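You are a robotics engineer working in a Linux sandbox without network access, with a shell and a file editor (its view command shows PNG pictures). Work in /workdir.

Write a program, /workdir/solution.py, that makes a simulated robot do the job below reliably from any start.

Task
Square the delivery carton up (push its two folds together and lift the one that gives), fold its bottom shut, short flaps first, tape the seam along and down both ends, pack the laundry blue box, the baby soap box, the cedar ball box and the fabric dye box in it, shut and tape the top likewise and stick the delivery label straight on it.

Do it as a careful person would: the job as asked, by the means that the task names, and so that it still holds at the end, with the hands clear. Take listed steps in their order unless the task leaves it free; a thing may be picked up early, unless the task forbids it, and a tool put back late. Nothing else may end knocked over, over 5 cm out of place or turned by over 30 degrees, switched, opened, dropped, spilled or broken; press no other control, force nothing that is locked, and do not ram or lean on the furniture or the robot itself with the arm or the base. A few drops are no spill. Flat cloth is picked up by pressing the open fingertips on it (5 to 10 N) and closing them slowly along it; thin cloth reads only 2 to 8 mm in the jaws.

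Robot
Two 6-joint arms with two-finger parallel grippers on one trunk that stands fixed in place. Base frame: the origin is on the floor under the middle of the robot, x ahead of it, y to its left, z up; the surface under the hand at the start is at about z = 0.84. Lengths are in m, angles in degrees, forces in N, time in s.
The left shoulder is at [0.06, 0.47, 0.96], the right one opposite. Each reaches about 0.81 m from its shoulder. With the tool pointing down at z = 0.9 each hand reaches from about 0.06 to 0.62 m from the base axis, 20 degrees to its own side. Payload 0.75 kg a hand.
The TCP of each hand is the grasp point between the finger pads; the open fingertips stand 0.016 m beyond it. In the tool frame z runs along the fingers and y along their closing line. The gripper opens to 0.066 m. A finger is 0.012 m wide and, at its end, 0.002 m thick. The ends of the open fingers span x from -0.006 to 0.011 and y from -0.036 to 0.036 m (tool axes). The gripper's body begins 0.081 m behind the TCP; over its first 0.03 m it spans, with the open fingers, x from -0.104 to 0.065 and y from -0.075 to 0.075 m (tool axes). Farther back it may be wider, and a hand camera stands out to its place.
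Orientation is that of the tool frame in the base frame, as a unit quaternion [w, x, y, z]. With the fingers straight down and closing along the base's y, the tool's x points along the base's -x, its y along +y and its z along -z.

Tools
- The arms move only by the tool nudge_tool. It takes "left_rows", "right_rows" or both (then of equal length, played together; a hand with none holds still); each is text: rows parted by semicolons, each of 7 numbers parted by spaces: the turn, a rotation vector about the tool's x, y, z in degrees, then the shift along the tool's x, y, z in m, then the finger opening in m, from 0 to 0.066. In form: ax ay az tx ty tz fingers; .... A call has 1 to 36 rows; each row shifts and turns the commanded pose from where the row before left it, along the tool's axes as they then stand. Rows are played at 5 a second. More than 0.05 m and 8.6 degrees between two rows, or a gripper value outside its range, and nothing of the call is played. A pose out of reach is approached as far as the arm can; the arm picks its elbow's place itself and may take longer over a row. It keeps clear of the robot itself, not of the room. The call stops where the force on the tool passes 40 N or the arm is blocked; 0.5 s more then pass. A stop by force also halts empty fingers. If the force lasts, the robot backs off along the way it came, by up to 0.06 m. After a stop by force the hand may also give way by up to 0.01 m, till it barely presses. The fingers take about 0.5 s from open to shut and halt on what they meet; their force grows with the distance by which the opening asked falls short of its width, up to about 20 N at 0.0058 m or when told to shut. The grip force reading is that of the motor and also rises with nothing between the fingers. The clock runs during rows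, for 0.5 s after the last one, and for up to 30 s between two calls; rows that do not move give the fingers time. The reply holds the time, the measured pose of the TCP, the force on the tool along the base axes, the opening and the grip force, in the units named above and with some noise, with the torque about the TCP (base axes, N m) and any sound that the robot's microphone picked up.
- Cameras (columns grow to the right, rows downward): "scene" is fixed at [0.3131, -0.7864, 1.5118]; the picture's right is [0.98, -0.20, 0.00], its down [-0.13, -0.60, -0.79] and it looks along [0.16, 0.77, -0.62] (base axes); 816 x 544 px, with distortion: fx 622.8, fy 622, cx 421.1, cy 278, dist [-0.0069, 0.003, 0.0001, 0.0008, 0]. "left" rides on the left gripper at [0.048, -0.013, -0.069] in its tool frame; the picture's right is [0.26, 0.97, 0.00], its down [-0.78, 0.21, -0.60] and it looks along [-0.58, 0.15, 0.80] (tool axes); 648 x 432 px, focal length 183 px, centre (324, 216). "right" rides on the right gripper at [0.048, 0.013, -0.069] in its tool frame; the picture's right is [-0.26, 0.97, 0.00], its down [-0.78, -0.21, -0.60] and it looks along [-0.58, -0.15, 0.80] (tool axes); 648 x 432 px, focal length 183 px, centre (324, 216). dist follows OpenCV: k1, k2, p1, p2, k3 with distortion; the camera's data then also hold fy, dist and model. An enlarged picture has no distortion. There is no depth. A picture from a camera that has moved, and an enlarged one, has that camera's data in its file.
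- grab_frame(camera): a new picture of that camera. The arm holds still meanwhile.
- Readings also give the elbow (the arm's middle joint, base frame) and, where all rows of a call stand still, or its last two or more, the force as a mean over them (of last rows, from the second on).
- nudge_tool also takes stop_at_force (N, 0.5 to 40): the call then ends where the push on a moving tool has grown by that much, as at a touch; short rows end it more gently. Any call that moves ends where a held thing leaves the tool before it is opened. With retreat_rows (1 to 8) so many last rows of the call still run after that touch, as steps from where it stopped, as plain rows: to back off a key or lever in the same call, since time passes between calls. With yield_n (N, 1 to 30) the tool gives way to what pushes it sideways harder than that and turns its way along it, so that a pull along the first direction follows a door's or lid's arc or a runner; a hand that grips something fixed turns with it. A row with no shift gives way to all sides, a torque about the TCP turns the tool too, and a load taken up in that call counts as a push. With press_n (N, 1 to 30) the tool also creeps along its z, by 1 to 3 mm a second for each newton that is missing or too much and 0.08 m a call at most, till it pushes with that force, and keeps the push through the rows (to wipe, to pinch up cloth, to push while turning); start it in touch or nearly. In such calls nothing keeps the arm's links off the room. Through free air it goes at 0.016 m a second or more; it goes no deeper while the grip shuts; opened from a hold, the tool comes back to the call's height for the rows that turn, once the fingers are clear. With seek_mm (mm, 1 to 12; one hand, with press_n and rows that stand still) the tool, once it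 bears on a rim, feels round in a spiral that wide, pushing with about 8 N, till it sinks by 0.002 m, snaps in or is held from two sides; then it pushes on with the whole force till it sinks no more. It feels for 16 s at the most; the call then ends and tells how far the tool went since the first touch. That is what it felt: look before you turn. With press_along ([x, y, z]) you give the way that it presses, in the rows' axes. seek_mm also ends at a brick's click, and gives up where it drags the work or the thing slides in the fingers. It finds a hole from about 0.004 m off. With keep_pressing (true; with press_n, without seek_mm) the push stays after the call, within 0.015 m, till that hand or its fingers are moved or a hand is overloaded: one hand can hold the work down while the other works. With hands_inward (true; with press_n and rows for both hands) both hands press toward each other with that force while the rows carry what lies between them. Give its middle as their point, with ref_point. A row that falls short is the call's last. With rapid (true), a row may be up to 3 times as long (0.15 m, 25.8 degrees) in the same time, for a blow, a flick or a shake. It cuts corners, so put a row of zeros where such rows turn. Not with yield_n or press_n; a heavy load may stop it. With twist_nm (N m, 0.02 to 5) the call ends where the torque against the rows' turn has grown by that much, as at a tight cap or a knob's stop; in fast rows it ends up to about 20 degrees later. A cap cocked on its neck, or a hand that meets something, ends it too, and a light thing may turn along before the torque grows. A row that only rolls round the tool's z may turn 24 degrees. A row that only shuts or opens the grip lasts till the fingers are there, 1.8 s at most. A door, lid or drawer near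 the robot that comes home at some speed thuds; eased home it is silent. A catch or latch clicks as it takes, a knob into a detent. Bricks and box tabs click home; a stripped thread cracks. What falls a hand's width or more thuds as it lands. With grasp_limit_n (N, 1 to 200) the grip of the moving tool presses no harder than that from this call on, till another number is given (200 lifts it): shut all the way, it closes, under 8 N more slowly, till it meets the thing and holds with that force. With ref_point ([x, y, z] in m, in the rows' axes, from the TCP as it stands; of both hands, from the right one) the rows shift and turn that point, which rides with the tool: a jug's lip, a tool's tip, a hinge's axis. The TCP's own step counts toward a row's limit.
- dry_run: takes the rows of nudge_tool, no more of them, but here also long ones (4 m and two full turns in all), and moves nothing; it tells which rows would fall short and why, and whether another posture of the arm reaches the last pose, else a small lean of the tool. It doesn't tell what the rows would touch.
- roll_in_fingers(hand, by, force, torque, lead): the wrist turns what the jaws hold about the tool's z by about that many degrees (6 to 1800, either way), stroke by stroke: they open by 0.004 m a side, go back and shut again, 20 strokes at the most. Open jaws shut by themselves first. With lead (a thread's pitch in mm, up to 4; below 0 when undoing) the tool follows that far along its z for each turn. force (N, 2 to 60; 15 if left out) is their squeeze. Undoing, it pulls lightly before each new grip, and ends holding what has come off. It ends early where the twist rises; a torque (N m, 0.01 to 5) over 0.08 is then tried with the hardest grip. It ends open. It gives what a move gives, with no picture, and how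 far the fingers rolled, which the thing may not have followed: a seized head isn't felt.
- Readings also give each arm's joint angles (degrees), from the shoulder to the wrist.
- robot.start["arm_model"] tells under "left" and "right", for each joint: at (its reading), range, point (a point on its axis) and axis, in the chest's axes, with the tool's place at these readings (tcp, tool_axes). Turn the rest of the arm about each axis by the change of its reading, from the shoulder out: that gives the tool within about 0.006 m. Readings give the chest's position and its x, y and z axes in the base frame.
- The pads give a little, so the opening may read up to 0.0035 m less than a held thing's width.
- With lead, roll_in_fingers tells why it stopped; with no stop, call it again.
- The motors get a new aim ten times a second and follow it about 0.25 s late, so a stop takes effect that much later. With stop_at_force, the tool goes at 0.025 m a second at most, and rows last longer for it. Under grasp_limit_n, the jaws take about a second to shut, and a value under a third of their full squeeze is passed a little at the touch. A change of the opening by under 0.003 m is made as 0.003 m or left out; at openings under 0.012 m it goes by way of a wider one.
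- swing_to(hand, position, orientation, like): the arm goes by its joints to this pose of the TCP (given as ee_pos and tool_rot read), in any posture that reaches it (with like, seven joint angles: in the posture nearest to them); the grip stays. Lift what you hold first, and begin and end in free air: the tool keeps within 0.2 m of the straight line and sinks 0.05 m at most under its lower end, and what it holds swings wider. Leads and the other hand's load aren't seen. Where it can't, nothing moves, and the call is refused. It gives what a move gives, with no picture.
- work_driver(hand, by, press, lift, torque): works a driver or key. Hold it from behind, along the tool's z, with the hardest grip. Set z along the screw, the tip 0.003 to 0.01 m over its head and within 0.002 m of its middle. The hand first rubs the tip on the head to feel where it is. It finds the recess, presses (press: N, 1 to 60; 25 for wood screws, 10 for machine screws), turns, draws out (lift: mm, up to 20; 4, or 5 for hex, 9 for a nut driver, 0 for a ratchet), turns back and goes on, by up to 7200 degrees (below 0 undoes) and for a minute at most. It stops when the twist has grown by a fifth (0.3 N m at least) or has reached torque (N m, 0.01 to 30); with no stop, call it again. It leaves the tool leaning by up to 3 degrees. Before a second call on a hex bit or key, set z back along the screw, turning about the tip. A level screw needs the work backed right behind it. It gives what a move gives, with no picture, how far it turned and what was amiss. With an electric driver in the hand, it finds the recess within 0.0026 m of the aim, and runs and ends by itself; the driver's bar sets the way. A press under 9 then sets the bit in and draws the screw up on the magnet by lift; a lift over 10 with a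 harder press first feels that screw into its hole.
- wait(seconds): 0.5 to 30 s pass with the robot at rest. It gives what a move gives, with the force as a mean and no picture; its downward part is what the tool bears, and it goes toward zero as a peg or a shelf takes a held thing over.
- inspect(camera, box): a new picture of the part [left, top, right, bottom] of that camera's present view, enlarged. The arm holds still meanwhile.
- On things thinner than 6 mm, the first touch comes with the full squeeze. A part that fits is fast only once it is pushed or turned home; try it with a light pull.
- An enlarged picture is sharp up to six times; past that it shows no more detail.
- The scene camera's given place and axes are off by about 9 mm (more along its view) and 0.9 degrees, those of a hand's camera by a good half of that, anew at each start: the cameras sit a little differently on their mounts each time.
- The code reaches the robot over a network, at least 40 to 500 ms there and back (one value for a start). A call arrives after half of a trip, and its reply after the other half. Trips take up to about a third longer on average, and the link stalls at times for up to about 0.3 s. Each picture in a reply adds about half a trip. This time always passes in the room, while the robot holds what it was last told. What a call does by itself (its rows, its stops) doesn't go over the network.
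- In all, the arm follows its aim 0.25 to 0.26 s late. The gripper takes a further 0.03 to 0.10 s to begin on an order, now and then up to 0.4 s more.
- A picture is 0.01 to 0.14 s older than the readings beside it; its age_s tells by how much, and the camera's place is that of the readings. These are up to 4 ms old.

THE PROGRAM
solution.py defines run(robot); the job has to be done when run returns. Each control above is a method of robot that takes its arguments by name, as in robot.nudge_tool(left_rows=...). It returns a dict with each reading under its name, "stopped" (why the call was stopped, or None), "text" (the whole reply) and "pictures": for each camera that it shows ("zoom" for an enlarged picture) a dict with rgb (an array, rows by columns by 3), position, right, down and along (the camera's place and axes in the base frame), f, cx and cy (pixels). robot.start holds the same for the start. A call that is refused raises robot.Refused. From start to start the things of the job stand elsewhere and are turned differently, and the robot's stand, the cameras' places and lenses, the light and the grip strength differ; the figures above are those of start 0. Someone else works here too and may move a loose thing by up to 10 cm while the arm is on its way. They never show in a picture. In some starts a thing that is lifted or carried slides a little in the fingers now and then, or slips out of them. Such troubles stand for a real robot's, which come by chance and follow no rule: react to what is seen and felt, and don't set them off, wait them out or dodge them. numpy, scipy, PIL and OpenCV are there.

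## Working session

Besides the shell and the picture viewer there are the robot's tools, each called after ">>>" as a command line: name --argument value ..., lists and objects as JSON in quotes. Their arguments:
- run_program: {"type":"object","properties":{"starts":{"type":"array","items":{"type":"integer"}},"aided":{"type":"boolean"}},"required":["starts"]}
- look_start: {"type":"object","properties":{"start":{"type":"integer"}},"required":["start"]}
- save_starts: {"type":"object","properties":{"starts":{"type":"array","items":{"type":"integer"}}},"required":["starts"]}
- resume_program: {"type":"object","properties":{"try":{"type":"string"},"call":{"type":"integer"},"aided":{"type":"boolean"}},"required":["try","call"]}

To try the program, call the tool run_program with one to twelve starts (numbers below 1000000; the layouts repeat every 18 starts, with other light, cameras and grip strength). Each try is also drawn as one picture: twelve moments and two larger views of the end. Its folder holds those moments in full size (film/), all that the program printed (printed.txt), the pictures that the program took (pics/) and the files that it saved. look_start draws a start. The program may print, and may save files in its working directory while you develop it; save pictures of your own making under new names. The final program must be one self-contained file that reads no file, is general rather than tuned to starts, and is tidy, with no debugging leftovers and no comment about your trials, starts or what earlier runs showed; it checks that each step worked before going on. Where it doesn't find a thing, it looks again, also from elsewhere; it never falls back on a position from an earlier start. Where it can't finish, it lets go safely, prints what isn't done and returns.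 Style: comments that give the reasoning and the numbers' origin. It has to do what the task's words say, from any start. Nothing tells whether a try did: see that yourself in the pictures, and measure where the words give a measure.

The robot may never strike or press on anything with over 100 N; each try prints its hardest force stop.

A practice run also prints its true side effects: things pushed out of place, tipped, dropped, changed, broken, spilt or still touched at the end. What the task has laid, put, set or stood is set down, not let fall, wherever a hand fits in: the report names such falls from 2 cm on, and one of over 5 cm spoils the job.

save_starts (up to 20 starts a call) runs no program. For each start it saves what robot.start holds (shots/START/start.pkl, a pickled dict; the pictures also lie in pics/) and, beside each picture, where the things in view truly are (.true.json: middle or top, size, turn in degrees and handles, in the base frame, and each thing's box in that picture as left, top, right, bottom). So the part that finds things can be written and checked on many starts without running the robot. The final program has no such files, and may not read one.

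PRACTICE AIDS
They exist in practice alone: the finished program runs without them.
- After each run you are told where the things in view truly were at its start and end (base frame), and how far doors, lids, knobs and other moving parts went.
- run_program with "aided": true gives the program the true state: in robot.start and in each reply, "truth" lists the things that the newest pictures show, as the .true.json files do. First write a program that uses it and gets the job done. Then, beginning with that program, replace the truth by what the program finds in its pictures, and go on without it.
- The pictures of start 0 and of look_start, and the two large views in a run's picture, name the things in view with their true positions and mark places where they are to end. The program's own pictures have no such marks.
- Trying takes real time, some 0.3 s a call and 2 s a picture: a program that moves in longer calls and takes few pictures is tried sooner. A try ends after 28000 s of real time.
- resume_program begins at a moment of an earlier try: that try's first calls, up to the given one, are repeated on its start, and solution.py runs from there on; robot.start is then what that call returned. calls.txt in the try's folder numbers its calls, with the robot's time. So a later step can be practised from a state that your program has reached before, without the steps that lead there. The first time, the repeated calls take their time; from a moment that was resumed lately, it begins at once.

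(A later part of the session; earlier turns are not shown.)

```bash
cd /workdir; cat src/b_arm.py
```

```text
from a_geom import *
# ---------------------------------------------------------------- the arms

# Link lengths and joint ranges as robot.start["arm_model"] gives them, taken back to all joints at zero.
UPPER_ARM, FOREARM, HAND = vec(0.0595, 0, 0.3), 0.3, 0.2
JOINT_LOW, JOINT_HIGH = vec(-175, -104, 2, -175, -105, -175), vec(175, 70, 178, 175, 126, 175)
LINKS = ((rot_z, 2, 0 * X), (rot_y, 1, 0 * X), (rot_y, 1, UPPER_ARM), (rot_z, 2, 0.2 * Z), (rot_y, 1, 0.1 * Z),
         (rot_z, 2, 0.07 * Z))
# Mass (kg) and its centre for the links after the waist: typical for an arm of this build.
MASSES = ((1, 0.80, vec(0.02, 0, 0.227)), (2, 0.39, 0.105 * Z), (3, 0.27, 0.05 * Z), (4, 0.13, 0.047 * Z),
          (5, 0.60, vec(-0.015, 0, 0.045)))
# A joint rests off its command by SAG per N m of weight, and trails it by STICK plus DRAG per N m
# (degrees, fitted to the readings against the commands).
SAG = vec(0.31, 0.22, 0.12, 0.55, 0.25, 0.3)
STICK = vec(0.16, 0.50, 0.35, 0.22, 0.26, 0.19)
DRAG = vec(0, 0.10, 0.04, 0, 0, 0)
OPEN = 0.066
TIP = 0.016  # the fingertips stand this far beyond the TCP
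# Beyond this distance from shoulder to wrist, the joints' friction alone reads as 40 N and stops the arm.
REACH = 0.555
# A finger, measured in pictures. Per row: the tool's z, half its width, and where its inner and its outer face are.
FINGER = np.array([(TIP, 0.006, 0, 0.002), (0.006, 0.009, 0.001, 0.007), (-0.006, 0.013, 0.002, 0.012),
                   (-0.02, 0.017, 0.004, 0.018), (-0.035, 0.021, 0.005, 0.024), (-0.05, 0.027, 0.007, 0.027),
                   (-0.07, 0.021, 0.007, 0.027)])


def tip(point, R):
    """The tool's pose that puts the fingertips at a point."""
    return Pose(point - R[:, 2] * TIP, R)


def finger_points(opening, steps=1):
    """Points on both fingers, in tool axes."""
    rings = np.array([[(0.002 + sx * wide, sy * (opening / 2 + y), z) for y in (inner, outer) for sx in (-1, 0, 1)
                       for sy in (-1, 1)] for z, wide, inner, outer in FINGER])
    return np.concatenate([np.linspace(a, b, steps + 1)[1:] for a, b in zip(rings, rings[1:])] + [rings[:1]]).reshape(-1, 3)


# The finger rail, the motor, the camera block on its bracket, and the wrist (tool axes, measured in pictures).
HAND_BLOCKS = np.array([span((-0.025, 0.027), (-0.075, 0.075), (-0.097, -0.072)),
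                        span((-0.038, 0.015), (-0.035, 0.035), (-0.13, -0.08)),
                        span((-0.07, -0.035), (-0.02, 0.02), (-0.132, -0.108)),
                        span((-0.107, -0.064), (-0.023, 0.023), (-0.135, -0.09)),
                        span((-0.025, 0.025), (-0.03, 0.03), (-0.2, -0.13))])


def edge_points(blocks, step=0.018):
    points = []
    for B in blocks:
        for a, b in EDGES:
            points += list(np.linspace(B[a], B[b], 2 + int(norm(B[a] - B[b]) / step)))
    return np.unique(np.round(points, 5), axis=0)


def rod(a, b, width):
    along = unit(b - a)
    return block((a + b) / 2, (width, width, norm(b - a)), axes(along, X if abs(along[0]) < 0.9 else Y))


class Arm:
    """One arm. Poses and joint angles here are true ones; `error` is what the motors' readings lack."""

    def __init__(self, name):
        self.name = name
        self.side = 1 if name == 'left' else -1
        self.shoulder = vec(0.06, 0.47 * self.side, 0.96)
        self.signs = vec(-self.side, 1, 1, -self.side, 1, -self.side)  # the left arm's roll joints count backward
        self.error = np.zeros(6)
        self.base = self.drawn = Pose(self.shoulder)  # where the arm truly stands, and where its controller has it
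        self.mount = np.zeros(6)  # the hand camera's shift (mm) and turn (degrees) on its mount
        stalk = span((0.025, 0.064), (-0.013 * self.side - 0.012, -0.013 * self.side + 0.012), (-0.088, -0.064))
        self.blocks = np.concatenate([HAND_BLOCKS, [stalk]])
        self.body = edge_points(self.blocks)
        self.load = None  # (mass, centre in tool axes, opening when it was gripped) of what is carried
        self.grip = OPEN
        self.trail = np.zeros(6)  # per joint, from -1 to 1: the way it last moved
        self.trim = np.zeros(6)  # what the model of sag and friction lacks at the present place
        self.read = self.q = self.pose = self.force = self.opening = self.goal = self.q_goal = self.sent = None

    def has_lost_load(self):
        return bool(self.load) and self.opening < self.load[2] / 2

    def frames(self, q, base=None):
        """Each joint's point, the axes after it and its own axis; and the tool's pose."""
        p, R, joints = (base or self.base).p, (base or self.base).R, []
        for angle, (rot, axis, offset) in zip(q, LINKS):
            p = p + R @ offset
            R = R @ rot(angle)
            joints.append((p, R, R[:, axis]))
        return joints, Pose(p + R[:, 2] * (HAND - 0.07), R)

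    def forward(self, q, base=None):
        return self.frames(q, base)[1]

    def stretch(self, pose):
        """Distance from shoulder to wrist; the arm is straight at 0.606 m."""
        return norm(pose.p - pose.R[:, 2] * HAND - self.shoulder)

    def postures(self, pose, margin=0.0):
        """The joint angles that give this pose, elbow up: none, one or two."""
        pose = self.base.inv() * pose
        w = pose.p - pose.R[:, 2] * HAND
        upper = norm(UPPER_ARM)
        c = (w @ w - upper ** 2 - FOREARM ** 2) / (2 * upper * FOREARM)
        if abs(c) > 1:
            return []
        bend, crank = math.acos(c), math.atan2(UPPER_ARM[0], UPPER_ARM[2])
        lean = math.atan2(math.hypot(w[0], w[1]), w[2]) - math.atan2(FOREARM * math.sin(bend), upper + FOREARM * c)
        arm = np.degrees([math.atan2(w[1], w[0]), lean - crank, bend + crank])
        M = (rot_z(arm[0]) @ rot_y(arm[1] + arm[2])).T @ pose.R
        found = [np.r_[arm, np.degrees([math.atan2(s * M[1, 2], s * M[0, 2]),
                                        math.atan2(s * math.hypot(M[0, 2], M[1, 2]), M[2, 2]),
                                        math.atan2(s * M[2, 1], -s * M[2, 0])])] for s in (1, -1)]
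        return [q for q in found if (q - self.error > JOINT_LOW + margin).all()
                and (q - self.error < JOINT_HIGH - margin).all()]

    def posture(self, pose, like):
        return min(self.postures(pose, 1.0), key=lambda q: np.abs(q - like).sum(), default=None)

    def courses(self, poses, margin=4.0):
        """The ways to go through all these poses without a jump of the joints: each a list of postures."""
        found = []
        for q in self.postures(poses[0], margin):
            way = [q]
            for pose in poses[1:]:
                way += [q for q in self.postures(pose, margin) if np.abs(q - way[-1]).max() < 45][:1]
            if len(way) == len(poses):
                found.append(way)
        return found

    def with_roll(self, pose, q):
        """The posture near q that keeps q's forearm roll, has the fingertips where `pose` has them, and its axes
        as nearly as that allows."""
        def miss(change):
            at = self.forward(q + np.insert(change, 3, 0))
            return np.r_[(at.ahead(TIP).p - pose.ahead(TIP).p) * 3000, turn_of(at.R @ pose.R.T)]

        return q + np.insert(least_squares(miss, np.zeros(5)).x, 3, 0)

    def weight(self, q):
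        """The torque of gravity about each joint."""
        joints, tool = self.frames(q)
        masses = [(link, mass, joints[link][0] + joints[link][1] @ centre) for link, mass, centre in MASSES]
        if self.load:
            masses.append((5, self.load[0], tool(self.load[1])))
        return vec(*[sum(9.81 * mass * (axis[1] * (at[0] - p[0]) - axis[0] * (at[1] - p[1]))
                         for link, mass, at in masses if link >= j) for j, (p, _, axis) in enumerate(joints)])

    def command(self, q):
        """The pose to command so that the arm truly comes to q, against its sag and friction."""
        torque = self.weight(q)
        lead = self.trail * (STICK + DRAG * np.abs(torque)) - SAG * torque + self.trim
        return self.forward(q - self.error + lead, self.drawn)

    def pressing(self, pose, force):
        """The pose to aim for so that the fingertips, kept at `pose` by what they touch, push with `force`."""
        q = self.posture(pose, self.q_goal)
        if q is None:
            return pose
        at = pose.ahead(TIP).p
        return self.forward(q + SAG * vec(*[axis @ np.cross(at - p, force) for p, _, axis in self.frames(q)[0]]))

    def points(self, pose, opening=None, fingers=True):
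        tips = finger_points(self.grip if opening is None else opening)
        return pose(np.concatenate([self.body, tips]) if fingers else self.body)

    def limbs(self, q):
        """Upper arm, forearm and wrist housing as blocks."""
        joints = self.frames(q)[0]
        elbow, wrist, R = joints[2][0], joints[4][0], joints[3][1]
        return np.array([rod(self.shoulder, elbow, 0.07), rod(elbow, wrist, 0.055),
                         block(wrist + R @ vec(0, 0, -0.015), (0.075, 0.085, 0.09), R)])

    def solid(self, q, opening=None):
        """The whole arm as blocks."""
        half = (self.grip if opening is None else opening) / 2
        fingers = [span((0.002 - wide, 0.002 + wide), sorted((s * (half + inner), s * (half + outer))), z)
                   for s in (-1, 1) for wide, inner, outer, z in ((0.011, 0, 0.009, (0, TIP)),
                                                                  (0.019, 0.002, 0.02, (-0.028, 0)),
                                                                  (0.027, 0.004, 0.027, (-0.072, -0.028)))]
        return np.concatenate([self.limbs(q), self.forward(q)(np.concatenate([self.blocks, fingers]))])


class Rig:
    """Both arms, driven in true poses."""

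    def __init__(self, robot):
        self.robot = robot
        self.left, self.right = self.arms = Arm('left'), Arm('right')
        self.reply = None
        self.heard = {'rip': 0, 'snap': 0}  # how often the tape has been heard coming off its roll, and being cut
        self.mount = np.zeros(6)  # the scene camera's shift (mm) and turn (degrees)
        self.tints = dict.fromkeys(('scene', 'left', 'right'), (1, 1, 1))
        self.take(robot.start)
        for arm in self.arms:
            arm.grip = arm.opening
            self.adopt(arm)

    def take(self, reply):
        self.reply = reply
        for arm in self.arms:
            if arm.name + '_ee_pos' in reply:
                angles = reply[arm.name + '_joint angles']
                arm.read = vec(*angles[:2], *angles[3:]) * arm.signs
                arm.told = Pose(reply[arm.name + '_ee_pos'], from_quat(reply[arm.name + '_tool_rot']))
                arm.force = vec(*reply.get(arm.name + '_mean force', reply[arm.name + '_contact_force']))
                arm.opening = reply[arm.name + '_opening']
            arm.q = arm.read + arm.error
            arm.pose = arm.forward(arm.q) + (arm.told.p - arm.forward(arm.read, arm.drawn).p)
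        return reply

    def adopt(self, arm):
        """After a stop the command is not known; it is taken to be the one that holds the arm where it is."""
        arm.trail, arm.trim = np.zeros(6), np.zeros(6)
        arm.goal, arm.q_goal, arm.sent = arm.pose, arm.q, arm.command(arm.q)

    def swing(self, arm, q):
        """Go straight by the joints to a posture, through free air."""
        trail, arm.trail, arm.trim = arm.trail, np.clip((q - arm.q) / 2, -1, 1), np.zeros(6)
        sent, angles = arm.command(q), [float(a) for a in (q - arm.error) * arm.signs]
        try:
            reply = self.take(self.robot.swing_to(hand=arm.name, position=[float(c) for c in sent.p],
                                                  orientation=to_quat(sent.R), like=angles[:2] + [0.0] + angles[2:]))
        except self.robot.Refused as refusal:
            # It refuses wide arcs, and ways close by the other arm. Rows cannot pass the straight wrist.
            print('refused', arm.name, arm.q_goal.round(), q.round(), refusal)
            arm.trail, far = trail, np.abs(q - arm.q_goal).max()
            if far < 60 and q[4] * arm.q_goal[4] > 0:
                return self.follow({arm: np.linspace(arm.q_goal, q, 2 + int(far / 5))[1:]})
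            if far < 25:
                raise Stopped(f'the {arm.name} arm cannot swing: {refusal}')
            between = max((arm.q_goal + (q - arm.q_goal) * share for share in (0.4, 0.6)), key=lambda at: abs(at[4]))
            self.swing(arm, between)
            return self.swing(arm, q)
        arm.goal, arm.q_goal, arm.sent = arm.forward(q), q, sent
        short = reply['stopped'] or norm(arm.pose.p - arm.goal.p) > 0.03
        if short:
            self.adopt(arm)
        self.check_loads()
        if short:
            raise Stopped(f'the {arm.name} arm was stopped on its way: {reply["stopped"]}')

    def check_loads(self):
        for arm in self.arms:
            if arm.has_lost_load():
                raise Lost(f'what the {arm.name} hand held has slipped out')

    def rows(self, arm, pose, grip):
        """The rows of nudge_tool that take an arm on to a true pose, or to a posture."""
        q, pose = (arm.posture(pose, arm.q_goal), pose) if isinstance(pose, Pose) else (pose, arm.forward(pose))
        if q is None or (np.abs(q - arm.q_goal).max() > 60 and abs(q[4]) > 22):
            raise Trouble(f'the {arm.name} hand cannot reach {pose.p.round(3)}')
        step = q - arm.q_goal
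        if abs(step[3]) > 20:  # with the wrist nearly straight, the forearm has to roll far; it does so in stages
            first = self.rows(arm, arm.with_roll(pose, arm.q_goal + step * 18 / abs(step[3])), grip)
            return first + self.rows(arm, pose, grip)
        arm.trail = np.clip(arm.trail + step / 0.12, -1, 1)
        arm.trim = arm.trim * math.exp(-np.abs(step).max() / 25)
        sent = arm.command(q)
        local = arm.sent.inv() * sent
        arm.goal, arm.q_goal, arm.sent, arm.grip = pose, q, sent, grip
        spin = turn_of(local.R)
        parts = math.ceil(max(norm(local.p) / 0.048, norm(spin) / 8.3, 1e-6))
        return ['%.4f %.4f %.4f %.6f %.6f %.6f %.4f' % (*spin / parts, *turn(-spin * k / parts) @ local.p / parts, grip)
                for k in range(parts)]

    def move(self, ways, speed=0.12, spin=30.0, hold=0, **options):
        """Move each arm through its list of poses, the arms' legs in step. A number in a list sets the jaws."""
        ways = {arm: way if isinstance(way, list) else [way] for arm, way in ways.items()}
        state = {arm: (arm.goal, arm.grip) for arm in ways}
        paths = {arm: [] for arm in ways}
        for leg in range(max(map(len, ways.values()))):
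            ends, count = {}, 1
            for arm, way in ways.items():
                item = way[min(leg, len(way) - 1)]
                pose, grip = state[arm]
                ends[arm] = (item if isinstance(item, tuple) else (item, grip) if isinstance(item, Pose)
                             else (pose, item))
                step = pose.inv() * ends[arm][0]
                count = max(count, math.ceil(5 * max(norm(step.p) / speed, norm(turn_of(step.R)) / spin) - 1e-6),
                            3 if ends[arm][1] != grip else 1)
            for arm in ways:
                paths[arm] += [(state[arm][0].toward(ends[arm][0], k / count), ends[arm][1])
                               for k in range(1, count + 1)]
            state = ends
        steps = [{arm: paths[arm][k] for arm in ways} for k in range(len(paths[next(iter(ways))]))]
        steps += steps[-1:] * hold
        for _ in range(4):
            done, stop = self.play(steps, options)
            if not stop:
                return
            # A flap that slides off a finger is also told as a held thing leaving; that is no reason to end.
            if 'left the tool' not in stop:
                break
            steps = steps[done:]
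        raise Stopped(f'a move was stopped: {stop}')

    def follow(self, ways, **options):
        """Play postures, one a row: for ways on which a wrist goes straight, where poses would be ambiguous."""
        stop = self.play([{arm: (q, arm.grip) for arm, q in zip(ways, postures)} for postures in zip(*ways.values())],
                         options)[1]
        if stop:
            raise Stopped(f'a move was stopped: {stop}')

    def play(self, steps, options):
        """Send the steps, 36 rows a call. Returns how many were done, and why the rest was not."""
        arms = list(steps[0])
        saved = [dict(vars(arm)) for arm in arms]
        rows, owner = {arm: [] for arm in arms}, []
        try:
            for index, step in enumerate(steps):
                some = {arm: self.rows(arm, *step[arm]) for arm in arms}
                count = max(map(len, some.values()))
                owner += [index] * count
                for arm in arms:
                    rows[arm] += some[arm] + ['0 0 0 0 0 0 %.4f' % arm.grip] * (count - len(some[arm]))
        except Trouble:
            for arm, state in zip(arms, saved):
                vars(arm).update(state)
            raise
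        for first in range(0, len(owner), 36):
            text = {arm.name + '_rows': '; '.join(rows[arm][first:first + 36]) for arm in arms}
            reply = self.take(self.robot.nudge_tool(**text, **options))
            for sound in self.heard:
                self.heard[sound] += len(re.findall(rf'\b{sound}\b', reply['text']))
            short = re.search(r'hand out of reach.*', reply['text'])
            stop = reply['stopped'] or short and short[0]
            if stop:
                row = re.search(r'row (\d+)', stop)
                done = owner[min(first + (int(row[1]) - 1 if row else 0), len(owner) - 1)]
                for arm in arms:
                    self.adopt(arm)
                    arm.grip = steps[done][arm][1]
                break
        else:
            done, stop = len(steps), None
        self.check_loads()
        return done, stop

    def settle(self, *arms, within=0.0012, tries=3):
        """In free air: take out what the readings still lack of the goal."""
        for _ in range(tries):
            off = [arm for arm in arms if norm(arm.goal.p - arm.pose.p) > within]
            if not off:
                return
            for arm in off:
                lack = arm.q_goal - arm.q
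                lack = np.where(np.abs(lack) > 0.07, np.clip(lack, -2, 2), 0)
                onward = lack * arm.trail > 0.5 * np.abs(lack)
                arm.trim = arm.trim + np.where(onward, lack, 0)
                arm.trail = np.where(lack != 0, np.sign(lack), arm.trail)
            self.move({arm: arm.goal for arm in off})
```

```bash
cd /workdir; cat src/o_turn.py src/n_tape.py
```

```text
from n_tape import *
# ---------------------------------------------------------------- turning the carton over


class Turning:
    def shift_carton(self, place):
        """Slide the standing carton to a place between the shut fingertips of both hands, set on its end walls.

        Only for a carton that its folded flaps keep square: an open tube would fall flat."""
        carton, rig = self.carton, self.rig
        way = [carton.pose.toward(Pose(vec(*place.p[:2], carton.pose.p[2]), place.R), share) for share in np.linspace(0, 1, 5)]
        blocks = self.blocks(without=carton)

        def hand(arm, R, at, out=0.0):
            pose = tip(vec(arm.side * END, 0, 0.005), R)
            return at * (pose + X * arm.side * (END + out - (pose(finger_points(0))[:, 0] * arm.side).min()))

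        def free(arm, R):
            poses = [hand(arm, R, way[0], 0.03)] + [hand(arm, R, at) for at in way]
            return max(map(arm.stretch, poses)) < REACH and next((
                course[0] for course in arm.courses(poses) if gap_to(arm, course[0], carton.blocks()) > 0.02
                and min(gap_to(arm, q, blocks) for q in course) > 0.015 and min(abs(q[4]) for q in course) > 15), None)

        slants = {}
        for arm in (self.right, self.left):
            for swerve, dip in itertools.product((0, -15, 15, -30, 30, -42), (20, 10, 32)):
                R = aim(90 + 90 * arm.side + swerve, dip)
                like = free(arm, R)
                if isinstance(like, np.ndarray):
                    break
            else:
                raise Trouble(f'the {arm.name} hand cannot reach the end of the carton')
            slants[arm] = R
            self.travel(arm, hand(arm, R, way[0], 0.03), 0, like)
        rig.move({arm: hand(arm, slants[arm], way[0], 0.008) for arm in rig.arms}, speed=0.06)
        rig.settle(*rig.arms)
        stations = [(way[0], 0), (way[0], 3)] + [(at, 6) for at in way] + [(way[-1], 3), (way[-1], 0)]
        rig.move({arm: [arm.pressing(hand(arm, slants[arm], at), at.R @ vec(-arm.side * force, 0, force / 8))
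                        for at, force in stations] for arm in rig.arms}, speed=0.03, spin=12)
        rig.move({arm: hand(arm, slants[arm], way[-1], 0.03) for arm in rig.arms}, speed=0.06)
        carton.pose = way[-1]

    def turn_over(self, place):
        """Hold the taped carton between both hands by its end walls, roll it over, and set it down at `place`.

        The hands are 150 mm across and have to clear the table both before and after, which is 180 mm apart in the
        carton's axes. So the jaws are upright, and the axis lies midway between the two."""
        carton, rig = self.carton, self.rig
        pivot = vec(0, 0, (LID - HINGE[0] - FLAP) / 2)

        def hand(arm, axis, roll, out=0.0):
            seam = heading(axis.R[:, 0])
            R = aim(seam + 180 if arm is self.left else min(seam, max(carton.seam, WRIST_LIMIT)), 0, 90 - roll * arm.side)
            return tip(axis((arm.side * (END + out), 0, 0)), R)

        def squeezing(axis, roll, force=9.0):
            return {arm: arm.pressing(hand(arm, axis, roll), -axis.R[:, 0] * arm.side * force) for arm in rig.arms}

        def bear(stations, speed):
            ways = [squeezing(*station) for station in stations]
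            rig.move({arm: [way[arm] for way in ways] for arm in rig.arms}, speed=speed, spin=25)

        start = Pose(carton.pose(pivot), rot_z(carton.seam))
        end = Pose(vec(*place.p[:2], TABLE + LID - pivot[2]), place.R)
        for arm, like in ((self.right, vec(0, 45, 85, 70, 110, -45)), (self.left, vec(-65, 35, 110, -10, -55, 95))):
            self.travel(arm, hand(arm, start, 0, 0.03) + 0.025 * Z, 0.032, like)
        self.carton_stays()
        rig.move({arm: hand(arm, start, 0, 0.012) for arm in rig.arms}, speed=0.06)
        rig.settle(*rig.arms)
        rig.move({arm: hand(arm, start, 0) for arm in rig.arms}, speed=0.03)
        bear([(start, 0, force) for force in (3, 6, 9)], 0.03)
        bear([(start + height * Z, 0) for height in (0.015, 0.03, 0.045)], 0.05)
        self.carton = Carton(Pose(vec(*place.p[:2], TABLE + LID), place.R), 90, [[90] * 4, [0] * 4])
        bear([(start + 0.045 * Z, roll) for roll in range(5, 181, 5)], 0.08)
        # With the jaws upright again, the carton can turn between them as on hinges.
        bear([(start.toward(end, share) + 0.045 * Z, 180) for share in np.linspace(0, 1, 7)[1:]], 0.06)
        bear([(end + height * Z, 180) for height in (0.03, 0.015, 0.006, 0)], 0.03)
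        bear([(end, 180, force) for force in (6, 3, 0)], 0.03)
        rig.move({arm: hand(arm, end, 180, 0.012) + 0.003 * Z for arm in rig.arms}, speed=0.06)
        for arm in rig.arms:
            self.draw_back(arm)
from m_close import *
# ---------------------------------------------------------------- taping

TAIL = LID - 0.052  # the roller goes this far down the end walls; the tape then reaches 60 mm down
GUN_DEPTH = 0.053  # how far below the handle's axis the TCP is, when the handle lies at the fingers' roots


def gun_at(roller, seam, lean):
    """The gun with its roller at a point, for taping toward the heading `seam`; at lean 0 its handle is upright."""
    ahead = rot_z(seam) @ X
    x, y = -cosd(lean) * Z - sind(lean) * ahead, sind(lean) * Z - cosd(lean) * ahead
    R = np.column_stack([x, y, np.cross(x, y)])
    return Pose(roller - R @ ROLLER, R)


def twisted(gun, force, give):
    """The gun turned about the grip by `give` degrees per N m of its own weight and of a force on its roller."""
    grip, axis = gun(HANDLE), gun.R[:, 2]
    torque = np.cross(gun(ROLLER) - grip, force) + np.cross(gun((0.02, 0, 0)) - grip, -1.7 * Z)
    return gun.turned(give * axis * (axis @ torque), grip)


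class Taping:
    """Takes the tape gun, tapes the seam that faces up, and lays the gun down."""

    def over_handle(self, gun, along, depth):
        """The right tool over the handle of the lying gun, its TCP that far below the handle's axis."""
        return Pose(gun((along, HANDLE[1], -depth)), aim(heading(gun.R[:, 0]), 90))

    def reach_for_gun(self, along, depth, above, opening):
        """Bring the right hand over the lying gun's handle, and see from there that it has not been moved."""
        for _ in range(4):
            self.travel(self.right, self.over_handle(self.gun.pose, along, depth) + above * Z, opening, vec(0, 0, 90, 0, 90, 0))
            if self.stays(self.gun, self.right, 0.006):
                self.gun_home = self.gun_home or self.gun.pose
                return self.over_handle(self.gun.pose, along, depth)
            self.see(self.gun, self.right, 0.3, 75)
        raise Trouble('the tape gun does not stay where it was seen')

    def slide_gun(self, goal):
        """Take the lying gun's handle between the fingertips and slide it over its board."""
        rig, right = self.rig, self.right
        start, end = self.reach_for_gun(-0.052, 0.004, 0.08, OPEN), self.over_handle(goal, -0.052, 0.004)
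        rig.move({right: start + 0.035 * Z}, speed=0.08)
        rig.settle(right)
        rig.move({right: start}, speed=0.06)
        rig.settle(right)
        rig.move({right: 0.0}, hold=2)
        rig.move({right: end}, speed=0.06)
        rig.move({right: [0.05, end + 0.07 * Z]})
        self.gun.pose = goal
        self.see(self.gun, right, 0.3, 75)

    def overhanging(self, y):
        """The gun at that y, lying with the place where it is held 27 mm out over the table's edge."""
        point = vec(self.table_edge - y * sind(self.table_slant) - 0.027 - HANDLE[0], y, 0)
        return Pose(point + Z * (self.support(point + ROLL) + self.gun.size[2] / 2))

    def take_gun(self):
        """Between the fingertips the gun would swing down. So its handle is drawn out over the table's edge and
        taken at the fingers' roots, where it lies against the hand."""
        rig, right, gun = self.rig, self.right, self.gun
        self.see(gun, right, 0.3, 75)
        for _ in range(3):
            goal = self.overhanging(gun.pose.p[1])
            if abs(gun.pose(HANDLE)[0] - goal(HANDLE)[0]) < 0.008 and abs(heading(gun.pose.R[:, 0])) < 12:
                break
            self.slide_gun(goal)
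        deep = self.reach_for_gun(HANDLE[0], GUN_DEPTH, 0.125, OPEN)
        rig.move({right: (deep + 0.03 * Z, 0.05)}, speed=0.08)
        rig.settle(right)
        rig.move({right: deep}, speed=0.04)
        rig.settle(right, tries=1)
        rig.move({right: 0.0}, hold=3)
        if not 0.007 < right.opening < 0.017:
            raise Trouble("the gun's handle is not between the fingers' roots")
        self.carry(right, gun, 0.2, -GUN_DEPTH)
        rig.move({right: deep + 0.12 * Z}, speed=0.06)
        self.show_gun()
        self.check_gun()

    def show_gun(self):
        """The gun can slide and swing in the plane of the jaws, which the left camera sees from the side."""
        self.travel(self.right, Pose(self.carton.pose.p * (0, 1, 0) + (0.27, -0.13, 1.1), aim(0, 90)))
        self.watch(self.left, (self.right.pose * self.gun.in_hand).p, 0.26, -15, 5)
        self.see_held(self.gun, self.shots('left', 'scene'))

    def find_gun(self):
        """Look for the gun under the place where it left the hand."""
        gun = self.gun
        gun.pose = Pose(vec(*gun.pose.p[:2], self.support(gun.pose(ROLL)) + gun.size[2] / 2), rot_z(heading(gun.pose.R[:, 0])))
        self.see(gun, self.right, 0.3, 75)

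    def check_gun(self):
        """The fingers toe in, so the jaws are forced open as the handle slides toward their tips."""
        if self.right.opening > self.right.load[2] + 0.002 or abs(self.gun.in_hand.R[2, 0]) > sind(9):
            raise Trouble('the gun has slid in the jaws')

    def gun_has_shifted(self):
        """Over the carton the cameras see the gun to about 5 mm only, so just a larger change is believed."""
        before = self.gun.in_hand
        self.see_held(self.gun, self.track_carton())
        if norm(self.gun.in_hand(ROLLER) - before(ROLLER)) < 0.009:
            self.gun.in_hand = before
        return self.gun.in_hand is not before

    def lay_gun(self, y):
        self.set_down(self.gun, self.overhanging(y), 0.05, vec(0, 0, 90, 0, 90, 0))

    def put_gun_back(self):
        if abs(self.gun.pose.p[1] - self.gun_home.p[1]) > 0.06:  # it cannot be slid up onto its board
            self.take_gun()
            self.lay_gun(self.gun_home.p[1])
        self.slide_gun(self.gun_home)

    def is_gun_back(self):
        return np.abs(self.gun.blocks() - self.gun_home(self.gun.parts)).max() < 0.025

    def hold_lid(self, along):
        """The left fingers come down astride the seam and hold both long flaps shut."""
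        carton, rig, left = self.carton, self.rig, self.left

        def at(angle, dip):
            point = carton.flap(NEAR, angle)((along, 0.056, CARD / 2))
            _, half, z = carton.pose.inv()(point)
            pose = tip(carton.pose((along, 0, z + 0.004)), aim(carton.seam - 180, dip))
            return left.pressing(pose, -Z * np.interp(angle, (52, 90), (0, 19))), min(OPEN, max(2 * half - 0.004, 0.03))

        dip = next((dip for dip in range(50, 30, -4) if left.stretch(at(45, dip)[0] + 0.025 * Z) < REACH), 30)
        self.travel(left, at(45, dip)[0] + 0.025 * Z, OPEN)
        self.carton_stays()
        rig.settle(left)
        rig.move({left: [at(angle, dip) for angle in sweep(50, 90)]}, speed=0.06, hold=1)
        if carton.pose.inv()(left.pose.ahead(TIP).p)[2] > LID + 0.014:
            raise Trouble('the long flaps do not shut')
        carton.flaps[TOP] = 90

    def roller(self, x, z, facing, lean, force):
        """The right tool's pose with the roller pressing on the carton at (x, z) of its seam's plane.

        `facing` is the surface's direction: -90 the right wall, 0 the lid, 90 the left wall. The gun twists about
        the grip by 8 degrees per N m, wrist and pads together, and the arm gives by 1 mm for 0.8 N."""
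        carton = self.carton
        normal = carton.pose.R @ vec(sind(facing), 0, cosd(facing))
        gun = gun_at(carton.pose((x, 0, z)) + normal * ROLLER_RADIUS, carton.seam, lean)
        pose = twisted(gun, normal * force, -8) * self.gun.in_hand.inv() - normal * force / 800
        # Over the lid the wrist is bent backward. Where it would be nearly straight, its last joint would run into
        # its stop, so there the gun is skewed by a few degrees.
        skewed = [pose.turned(-skew * Z, gun(ROLLER)) for skew in (range(22) if facing == 0 else ())]
        return next((at for at in skewed if any(q[4] < 0 and q[3] > 20 and q[5] < 155 for q in self.right.postures(at))), pose)

    def over_the_top(self, start, end):
        """Postures from one call of `roller` to another, across the place where the wrist is straight.

        Keeping the gun upright there would spin the forearm into its stop. So the forearm and the wrist go evenly
        from the one value to the other, and the gun may lean sideways meanwhile; its roller stays where it should be."""
        right, ahead = self.right, self.carton.pose.R[:, 0]
        first, last = (next((q for q in right.postures(self.roller(*station)) if q[4] * side > 0), None)
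                       for station, side in ((start, 1), (end, -1)))
        if first is None or last is None:
            raise Trouble('the gun cannot be brought round the first edge')
        point, postures = self.gun.in_hand(ROLLER), []
        for share in np.linspace(0, 1, 14):
            wanted, q = self.roller(*(vec(*start) + share * (vec(*end) - start))), first + share * (last - first)

            def miss(change):
                pose = right.forward(q + np.insert(change, 3, (0, 0)))
                spin = turn_of(pose.R @ wanted.R.T)
                clear = unit(Z - ahead) * 0.025 * math.radians(norm(spin))  # a roller that leans dips one rim
                return [*(pose(point) - wanted(point) - clear) * 1000, spin @ np.cross(Z, ahead)]

            postures.append(q + np.insert(least_squares(miss, np.zeros(4)).x, 3, (0, 0)))
        return postures

    def roll(self, x, z, facing, lean, force, tries=4, speed=0.05):
        """Move the roller on to a place, steering it by the joints' readings.

        The force readings are all friction. How hard the roller presses shows in how far the soft arm is held
        back, and it goes deeper till that is right."""
        right, carton = self.right, self.carton
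        normal = carton.pose.R @ vec(sind(facing), 0, cosd(facing))
        for _ in range(tries):
            self.rig.move({right: self.roller(x, z, facing, lean, force) + self.steer}, speed=speed)
            is_at, sent_to = ((pose * self.gun.in_hand)(ROLLER) for pose in (right.pose, right.goal))
            miss = (carton.pose((x, 0, z)) + normal * ROLLER_RADIUS
                    - twisted(right.pose * self.gun.in_hand, normal * force, 3)(ROLLER))
            if norm(is_at - sent_to) > 0.028:
                raise Trouble('the roller is caught')
            if force:
                sunk = miss @ normal
                lever = np.cross(is_at - right.pose.p, normal) @ right.pose.R[:, 2]
                lacking = force * (1 / 800 + math.radians(4.9) * lever ** 2) - (is_at - sent_to) @ normal
                # Deeper than this the roller has slipped off the lid's edge, or is pushing the carton away.
                deepest = 0.008 if not facing and abs(x) > END - 0.02 else 0.014
                miss = miss - normal * (sunk + (lacking if sunk < deepest else 0))
            self.steer = np.clip(self.steer + 0.7 * miss, -0.02, 0.02)
            if norm(miss) < 0.003:
                break

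    def press_tape(self, places, rips, further=()):
        """The tape rips off its roll for every 20 mm that stick. If that is not heard as often as it should be,
        the roller goes over the places again, a little harder and further."""
        before = self.rig.heard['rip']
        for more, way in ((0, places), (1.5, [*places, *further])):
            for index, (*place, force) in enumerate(way):
                self.roll(*place, force + more, 2 if index else 6, 0.035)
            if self.rig.heard['rip'] >= before + rips:
                break

    def tape(self, aside):
        """One strip up the right wall, along the seam and down the left wall; then the gun is laid down at y = aside."""
        self.take_gun()
        self.hold_lid(0.072)
        self.in_one_piece, snaps = False, self.rig.heard['snap']
        self.tape_first_wall()
        self.tape_lid()
        self.tape_last_wall()
        self.strips += 1
        self.in_one_piece = self.rig.heard['snap'] == snaps
        self.cut_tape()
        self.lay_gun(aside)

    def is_taped(self):
        if self.carton.flaps[TOP, [FAR, NEAR]].min() < 84:
            return False
        if not (self.in_one_piece and self.shows_tape()):
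            if self.strips < 3:
                return False
            print('! Even after three strips, the tape does not show everywhere.')
        self.strips = 0
        return True

    def tape_first_wall(self):
        rig, right = self.rig, self.right
        self.steer = np.zeros(3)
        self.travel(right, self.roller(-END - 0.05, LID + 0.01, -90, -48, 0), like=vec(0, 0, 90, 90, 60, 110))
        self.check_gun()
        self.gun_has_shifted()
        self.roll(-END - 0.01, TAIL, -90, -55, 0)
        places = [(-END, z, -90, -55, 6.5) for z in (TAIL, LID - 0.03, LID - 0.01, LID - 0.004)]
        self.press_tape(places[:3], 3, places[3:])
        start, end = (-END - 0.002, LID, -70, -35, 0), (-END + 0.006, LID + 0.005, 0, 30, 0)
        rig.move({right: self.roller(*start)}, speed=0.06)
        self.track_carton()
        rig.follow({right: self.over_the_top(start, end)})
        self.steer = np.zeros(3)
        self.roll(*end)

    def tape_lid(self):
        carton, rig, left = self.carton, self.rig, self.left
        self.press_tape([(x, LID, 0, np.interp(x, (-END, -0.03), (31, 12)), 6) for x in np.linspace(0.008 - END, -0.03, 4)], 4)
        # The tape holds the flaps now. The left hand makes way and holds the carton beside the tape,
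        # because the tape's pull would tip it over.
        beside = self.beside_seam()
        rig.move({left: [left.pose + carton.pose.R @ vec(0.02, 0, 0.012), (beside + 0.02 * Z, 0.0)]}, speed=0.08)
        rig.settle(left)
        rig.move({left: [beside, left.pressing(beside, -14 * Z)]}, speed=0.05)
        self.track_carton()
        self.press_tape([(x, LID, 0, np.interp(x, (-0.03, END), (12, 31)), 6) for x in np.linspace(-0.028, END - 0.013, 6)], 5)
        self.steer = np.zeros(3)
        self.track_carton()

    def beside_seam(self):
        return tip(self.carton.pose((0.09, -0.064, LID + 0.005)), aim(self.carton.seam - 222, 21))

    def tape_last_wall(self):
        """Pressed end on, the gun tends to swing aside between the jaws till its roll lies against the hand.
        If it has done so, the wall is taped again with the gun as it then sits."""
        self.roll(END, LID + 0.005, 15, 50, 0, tries=1)
        self.roll(END + 0.004, LID + 0.003, 55, 75, 0, tries=1)
        for _ in range(3):
            # Set on any higher, the roller would climb back onto the edge.
            self.roll(END + 0.006, LID - 0.02, 90, 85, 0)
            self.press_tape([(END, z, 90, 85, 5.5) for z in (LID - 0.022, LID - 0.013, LID - 0.032, TAIL)], 3)
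            self.roll(END + 0.008, TAIL, 90, 85, 0, tries=1)
            if not self.gun_has_shifted():
                break

    def cut_tape(self):
        """The blade cuts the tape once the gun is about 0.1 m from where it last stuck. Then the left hand lets go."""
        carton, rig, left, right = self.carton, self.rig, self.left, self.right
        off = self.roller(END, TAIL, 90, 85, 0)
        rig.move({right: [off + carton.pose.R @ vec(0.025, 0.025, 0.02), off + carton.pose.R @ vec(0.025, 0.07, 0.135)]}, speed=0.08)
        beside = self.beside_seam()
        rig.move({left: [beside + 0.015 * Z, beside + carton.pose.R @ vec(0.05, -0.01, 0.04)]})

    def shows_tape(self):
        """Whether the seam and both tails show redder than the card beside them, without a gap."""
        carton, whole = self.carton, True
        views = self.shots('left', 'right', 'scene') + [self.watch(self.right, carton.pose((-END, 0, LID - 0.03)), 0.24, 55, 30)]
        self.log('tape', views, carton, carton, None)
        for side in (-1, 0, 1):
            spots = ([(side * END, LID - drop) for drop in np.arange(0.008, 0.053, 0.004)] if side
                     else [(x, LID) for x in np.arange(0.008 - END, END - 0.007, 0.004)])
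            across = np.outer((0.008, 0.012, 0.016, 0.036, 0.044, 0.052), (-1, 1)).ravel()  # the tape is 48 mm wide
            points = carton.pose([[(x, y, z) for y in across] for x, z in spots])
            normal = carton.pose.R @ (side * X if side else Z)
            contrast, sharpness = np.zeros((2, len(views), len(spots)))
            for index, view in enumerate(views):
                if unit(view.pose.p - points[0, 0]) @ normal > 0.3:
                    pixels = view.pixels(points)
                    tint = np.log(view.sample(pixels) + 4) @ vec(1, -1, 0)
                    contrast[index] = np.median(tint[:, :6], 1) - np.median(tint[:, 6:], 1)
                    sharpness[index] = (np.linalg.norm(np.gradient(pixels[:, 0], axis=0), axis=1)
                                        * view.sees(points.reshape(-1, 3)).reshape(tint.shape).all(1))
            # Glare may hide the tape from one camera; a blurred view may hide a gap.
            contrast = np.where(sharpness > sharpness.max(0) / 2, contrast, -1).max(0)[sharpness.any(0)]
            print('tape', side, np.round(contrast * 100)[::1 if side else 3].astype(int))
            # In log(red/green), tape differs from card by 0.08 in deep shade and by 0.2 in the light.
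            whole &= (contrast < 0.045).sum() < 2
        return whole
```

```bash
cd /workdir; grep -E "^!|^tape|== (tape|home|turn)" runs/112_start{10,11,13,15,16}/log.txt | cut -c10-200; cd dev; python3 lid.py '112_start1[56]' wall | cut -c1-250
```

```text
start10/log.txt:! square the carton up: not yet
start10/log.txt:== tape call 166 t=232 made 165
start10/log.txt:! tape the bottom: a move was stopped: stopped in row 4 (right hand): the force on the tool passed its limit at 40 N (the readings are from after the stop); the commanded pose
start10/log.txt:tape -1 [14 13 11 11 11 10 11 10 9 10 9 10]
start10/log.txt:tape 0 [23 23 23 23 23 22 23 22 23 22 22 22 22 22 21 22 21 22]
start10/log.txt:tape 1 [27 26 26 25 25 25 26 25 25 25 26 25]
start10/log.txt:== turn call 300 t=389 made 295
start10/log.txt:== tape2 call 581 t=696 made 571
start10/log.txt:tape -1 [10 10 9 9 10 9 9 9 9 9 9 9]
start10/log.txt:tape 0 [24 23 23 23 23 23 23 23 22 23 23 23 23 23 24 23 23 22]
start10/log.txt:tape 1 [29 28 27 27 27 27 27 27 27 27 27 27]
start10/log.txt:== home call 699 t=860 made 687
start11/log.txt:! square the carton up: not yet
start11/log.txt:== tape call 174 t=223 made 169
start11/log.txt:! tape the bottom: not yet
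start11/log.txt:tape -1 [18 16 17 17 15 16 15 15 13 14 14 12]
start11/log.txt:tape 0 [22 22 22 21 21 21 21 20 21 21 21 21 21 21 21 21 21 21]
start11/log.txt:tape 1 [25 24 24 24 24 24 24 24 24 24 24 24]
start11/log.txt:== turn call 424 t=488 made 412
start11/log.txt:! pack the fabric dye box: what the left hand held has slipped out
start11/log.txt:! pack the fabric dye box: not yet
start11/log.txt:== tape2 call 722 t=790 made 710
start11/log.txt:tape -1 [12 11 12 11 11 11 10 10 10 10 11 11]
start11/log.txt:tape 0 [22 22 22 22 22 21 22 22 22 22 21 21 21 22 21 21 20 20]
start11/log.txt:tape 1 [27 26 26 25 26 26 26 26 26 26 25 26]
start11/log.txt:== home call 826 t=928 made 813
start13/log.txt:! square the carton up: not yet
start13/log.txt:== tape call 162 t=205 made 161
start13/log.txt:tape -1 [18 18 17 15 15 15 15 14 14 14 14 13]
start13/log.txt:tape 0 [21 21 21 21 21 20 21 20 21 21 21 21 21 21 21 21 21 21]
start13/log.txt:tape 1 [24 23 23 22 23 23 21 22 23 22 21 21]
start13/log.txt:== turn call 302 t=342 made 296
start13/log.txt:== tape2 call 569 t=581 made 563
start13/log.txt:tape -1 [12 12 11 11 11 10 11 10 10 10 10 11]
start13/log.txt:tape 0 [23 22 21 21 21 21 22 22 22 22 21 22 21 21 21 19 20 20]
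start13/log.txt:tape 1 [27 27 25 25 25 24 25 25 24 25 25 25]
start13/log.txt:== home call 679 t=712 made 670
start15/log.txt:! square the carton up: not yet
start15/log.txt:== tape call 171 t=197 made 168
start15/log.txt:! tape the bottom: the gun has slid in the jaws
start15/log.txt:! tape the bottom: not yet
start15/log.txt:! tape the bottom: not yet
start15/log.txt:tape -1 [17 16 15 15 15 15 14 14 13 14 13 13]
start15/log.txt:tape 0 [20 20 20 20 20 20 20 20 21 20 21 21 21 22 22 20]
start15/log.txt:tape 1 [24 23 22 23 22 22 21 21 21 22 20 20]
start15/log.txt:== turn call 520 t=535 made 510
start15/log.txt:== tape2 call 803 t=805 made 790
start15/log.txt:! tape the top: not yet
start15/log.txt:! tape the top: not yet
start15/log.txt:! Even after three strips, the tape does not show everywhere.
start15/log.txt:== home call 1156 t=1192 made 1133
start16/log.txt:! square the carton up: not yet
start16/log.txt:== tape call 166 t=217 made 165
start16/log.txt:tape -1 [17 16 16 16 15 15 15 14 14 13 13 12]
start16/log.txt:tape 0 [22 23 23 22 22 22 22 22 22 22 22 22 23 23 22 23 22 22]
start16/log.txt:tape 1 [24 24 24 23 23 24 22 23 24 24 24 23]
start16/log.txt:== turn call 314 t=376 made 311
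start16/log.txt:== tape2 call 585 t=631 made 582
start16/log.txt:! tape the top: not yet
start16/log.txt:! tape the top: not yet
start16/log.txt:! Even after three strips, the tape does not show everywhere.
start16/log.txt:== home call 942 t=1079 made 930
112_start15 -43/0:-13r -48/-1:-11 -29/2:-11 -25/2:-11 -10/3:-11r -15/9:4 -18/11:6 -17/13:6 -11/13:7 -25/12:7 -30/12:7 -49/12:7 -26/11:8 -21/11:9 -13/10:9 -25/11:6 -27/12:8 -50/13:9 -18/-1:4r -20/0:6 -14/0:7 -26/0:7r -27/-1:7 -50/-3:8r
112_start15 -42/-2:-14r -46/0:-12 -28/1:-11r -6/-1:-11r -23/3:8r -10/2:8 -28/2:8r -31/5:7 -49/6:8r -52/5:8
112_start15 -42/-4:-12r -47/-3:-12 -49/-2:-11 -31/5:-11r -30/2:-11 -10/0:-11r -17/5:7r -11/6:7 -24/7:7r -29/9:7 -50/11:7rrS -17/-2:7rS -17/0:7 -21/0:8r -11/3:7r -28/3:7r -50/3:7r
112_start15 -48/1:-16r -51/1:-13 -55/2:-12rS -35/0:-12rS -13/1:-11r -3/2:-2 -5/2:-2 -20/3:0 -18/4:10r -15/4:7r -27/5:7 -30/6:7 -51/8:7rrS -16/-5:6rS -19/-3:7r -16/-2:7 -12/-1:8r -25/0:8r -30/0:7 -52/1:7rrS
112_start15 -42/-3:-12r -45/-1:-11 -50/-1:-11 -35/0:-11r -33/-1:-12 -10/1:-11r -18/14:5rS -21/17:7 -16/20:7 -16/18:8 -26/17:8 -30/17:7 -48/18:7 -27/18:9 -22/17:9 -12/17:10 -21/17:9 -27/17:9 -49/17:9 -16/0:6r -13/2:7 -11/2:7 -22/0:8r -25/2:7 -48/2:7r
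112_start16 -43/-8:-9r -45/-7:-9 -52/-6:-10 -40/-8:-8r -37/-5:-10 -17/-6:-8 -52/-8:-14rr -57/-5:-13 -44/-5:-12 -42/-5:-12r -20/-5:-12r -13/-7:-12 -12/-6:1 -17/-4:4r -19/-2:6 -14/0:6 -25/6:7r -27/7:7 -49/7:8r -16/-6:0 -18/-4:5r -21/5:5 -17/10:6 -14/10
112_start16 -44/-3:-10r -26/-2:-11r -2/-2:-11r -16/1:6r -11/6:7 -10/7:7 -24/24:6 -28/24:7 -50/27:7 -34/27:8 -23/28:9 -12/24:9 -23/25:9 -29/23:9 -50/27:9 -21/-8:6 -16/-7:6r -15/-6:7 -26/-7:7r -29/-7:7 -54/-7:7rrS
112_start16 -42/-3:-11r -43/-2:-11 -46/-2:-12 -32/-3:-11r -29/-2:-12 -9/-1:-11r -15/0:6r -15/0:7 -10/8:7 -26/23:7 -28/23:7 -48/26:7 -29/26:9 -20/23:9 -10/23:9 -22/22:10 -29/26:9 -52/24:9 -19/0:7r -12/1:7 -24/0:7r -29/2:7 -49/2:7rrS
112_start16 -45/-2:-12r -44/-3:-12 -47/-2:-12 -32/0:-12r -29/-3:-12 -6/-2:-12r -15/-2:5r -16/-2:7 -9/1:7 -27/23:6r -50/25:7 -26/24:9 -24/23:9 -10/25:9 -23/22:9 -30/21:9 -52/25:9 -17/2:5 -18/2:7r -19/4:7r -11/1:7 -24/3:7r -29/2:7 -48/4:7r
```

```bash
cd /workdir/dev; cat lid.py; python3 lid.py '112_start1[1]' wall | cut -c1-450; echo; python3 lid.py '112_start1[56]' wall | cut -c1-520 | sed -n '1p;6p'; grep -h -o -E "^#[0-9]+ .*(snap).*" ../runs/112_start16/texts.txt | grep -o -E "^#[0-9]+|[^.]*snap[^.]*\." | cut -c1-300
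```

```text
"""python3 dev/lid.py RUNGLOB: per strip, roller x,y / deflection / rips on lid and walls"""
from tr import *
for d in sorted(glob.glob(f'/workdir/runs/{sys.argv[1]}*')):
    old=None; o=[]; last=None
    f=open(d+'/trace.pkl','rb'); rs=[]
    while True:
        try: rs.append(pickle.load(f))
        except EOFError: break
    for r in rs:
        if not r['carton']: continue
        B=Carton(Pose(*r['carton'][:2]),*r['carton'][2:]); g=r['truth'].get('red tape gun')
        if not(r['gun'] and g):
            if o: print(d[14:],' '.join(o)); o=[]
            continue
        t=old=tmodel(fake(r['truth']),old) or old; t=canon(t,B.seam); Ti=t.pose.inv(); R=Pose(*r['arms'][1][:2])
        P=R.inv(); c=P(g['centre']); u=unit(c-P(g['handles'][0])-.0165*Y); w=unit(np.cross(u,Y)); G=R*Pose(c,np.column_stack([u,np.cross(w,u),w]))
        I=Pose(*r['gun']); goal=Pose(*r['arms'][1][2:4]); ro=(Ti(G(ROLLER))-LID*Z)*1000; df=Ti.R@((R*I)(ROLLER)-(goal*I)(ROLLER))*1000
        h=' '.join(r['heard']); n=len(re.findall(r'\brip\b',h)); key=tuple(ro.round()//3)
        on='lid' if abs(ro[0])<116 and ro[2]<15.5 else 'wall' if abs(ro[0])<130 and ro[2]<0 else None
        if on and (key!=last or n) and (on==sys.argv[2]): o.append('%d/%d:%d%s%s'%(ro[0 if on=='lid' else 2],ro[1],df[2 if on=='lid' else 0],'r'*n,'S'*('snap' in h)))
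        last=key
112_start11 -49/-2:-8r -54/0:-10 -56/-2:-10 -40/0:-10r -20/-3:-9r -17/-2:-9 -14/6:0 -16/5:5r -19/6:5r -16/8:6 -13/7:6 -27/6:7r -28/6:7 -48/5:8r
112_start11 -45/-2:-10r -51/-2:-10 -54/-2:-10 -56/-2:-10 -42/0:-10 -39/0:-10r -19/-2:-9r -18/2:6r -13/3:7 -8/3:7 -19/3:7r -24/3:7 -46/3:6r -16/-6:4r -14/-5:7r -10/-9:7 -23/-7:7r -25/-7:7 -46/-9:8r
112_start11 -42/0:-13r -41/-1:-12 -45/2:-12 -29/3:-12r -26/0:-12 -5/2:-11r -17/3:7r -12/2:7r -24/1:7r -28/2:7 -50/2:7r

112_start15 -43/0:-13r -48/-1:-11 -29/2:-11 -25/2:-11 -10/3:-11r -15/9:4 -18/11:6 -17/13:6 -11/13:7 -25/12:7 -30/12:7 -49/12:7 -26/11:8 -21/11:9 -13/10:9 -25/11:6 -27/12:8 -50/13:9 -18/-1:4r -20/0:6 -14/0:7 -26/0:7r -27/-1:7 -50/-3:8r
112_start16 -43/-8:-9r -45/-7:-9 -52/-6:-10 -40/-8:-8r -37/-5:-10 -17/-6:-8 -52/-8:-14rr -57/-5:-13 -44/-5:-12 -42/-5:-12r -20/-5:-12r -13/-7:-12 -12/-6:1 -17/-4:4r -19/-2:6 -14/0:6 -25/6:7r -27/7:7 -49/7:8r -16/-6:0 -18/-4:5r -21/5:5 -17/10:6 -14/10:7 -24/10:7r -29/9:7 -51/10:7r -16/-3:1 -17/-5:5r -20/-6:7 -17/-7:7 -15/-7:7r -26/-7:8r -27/-7:8 -50/-4:6r
#288
#677
#681
#801
#805
#921
#924
```

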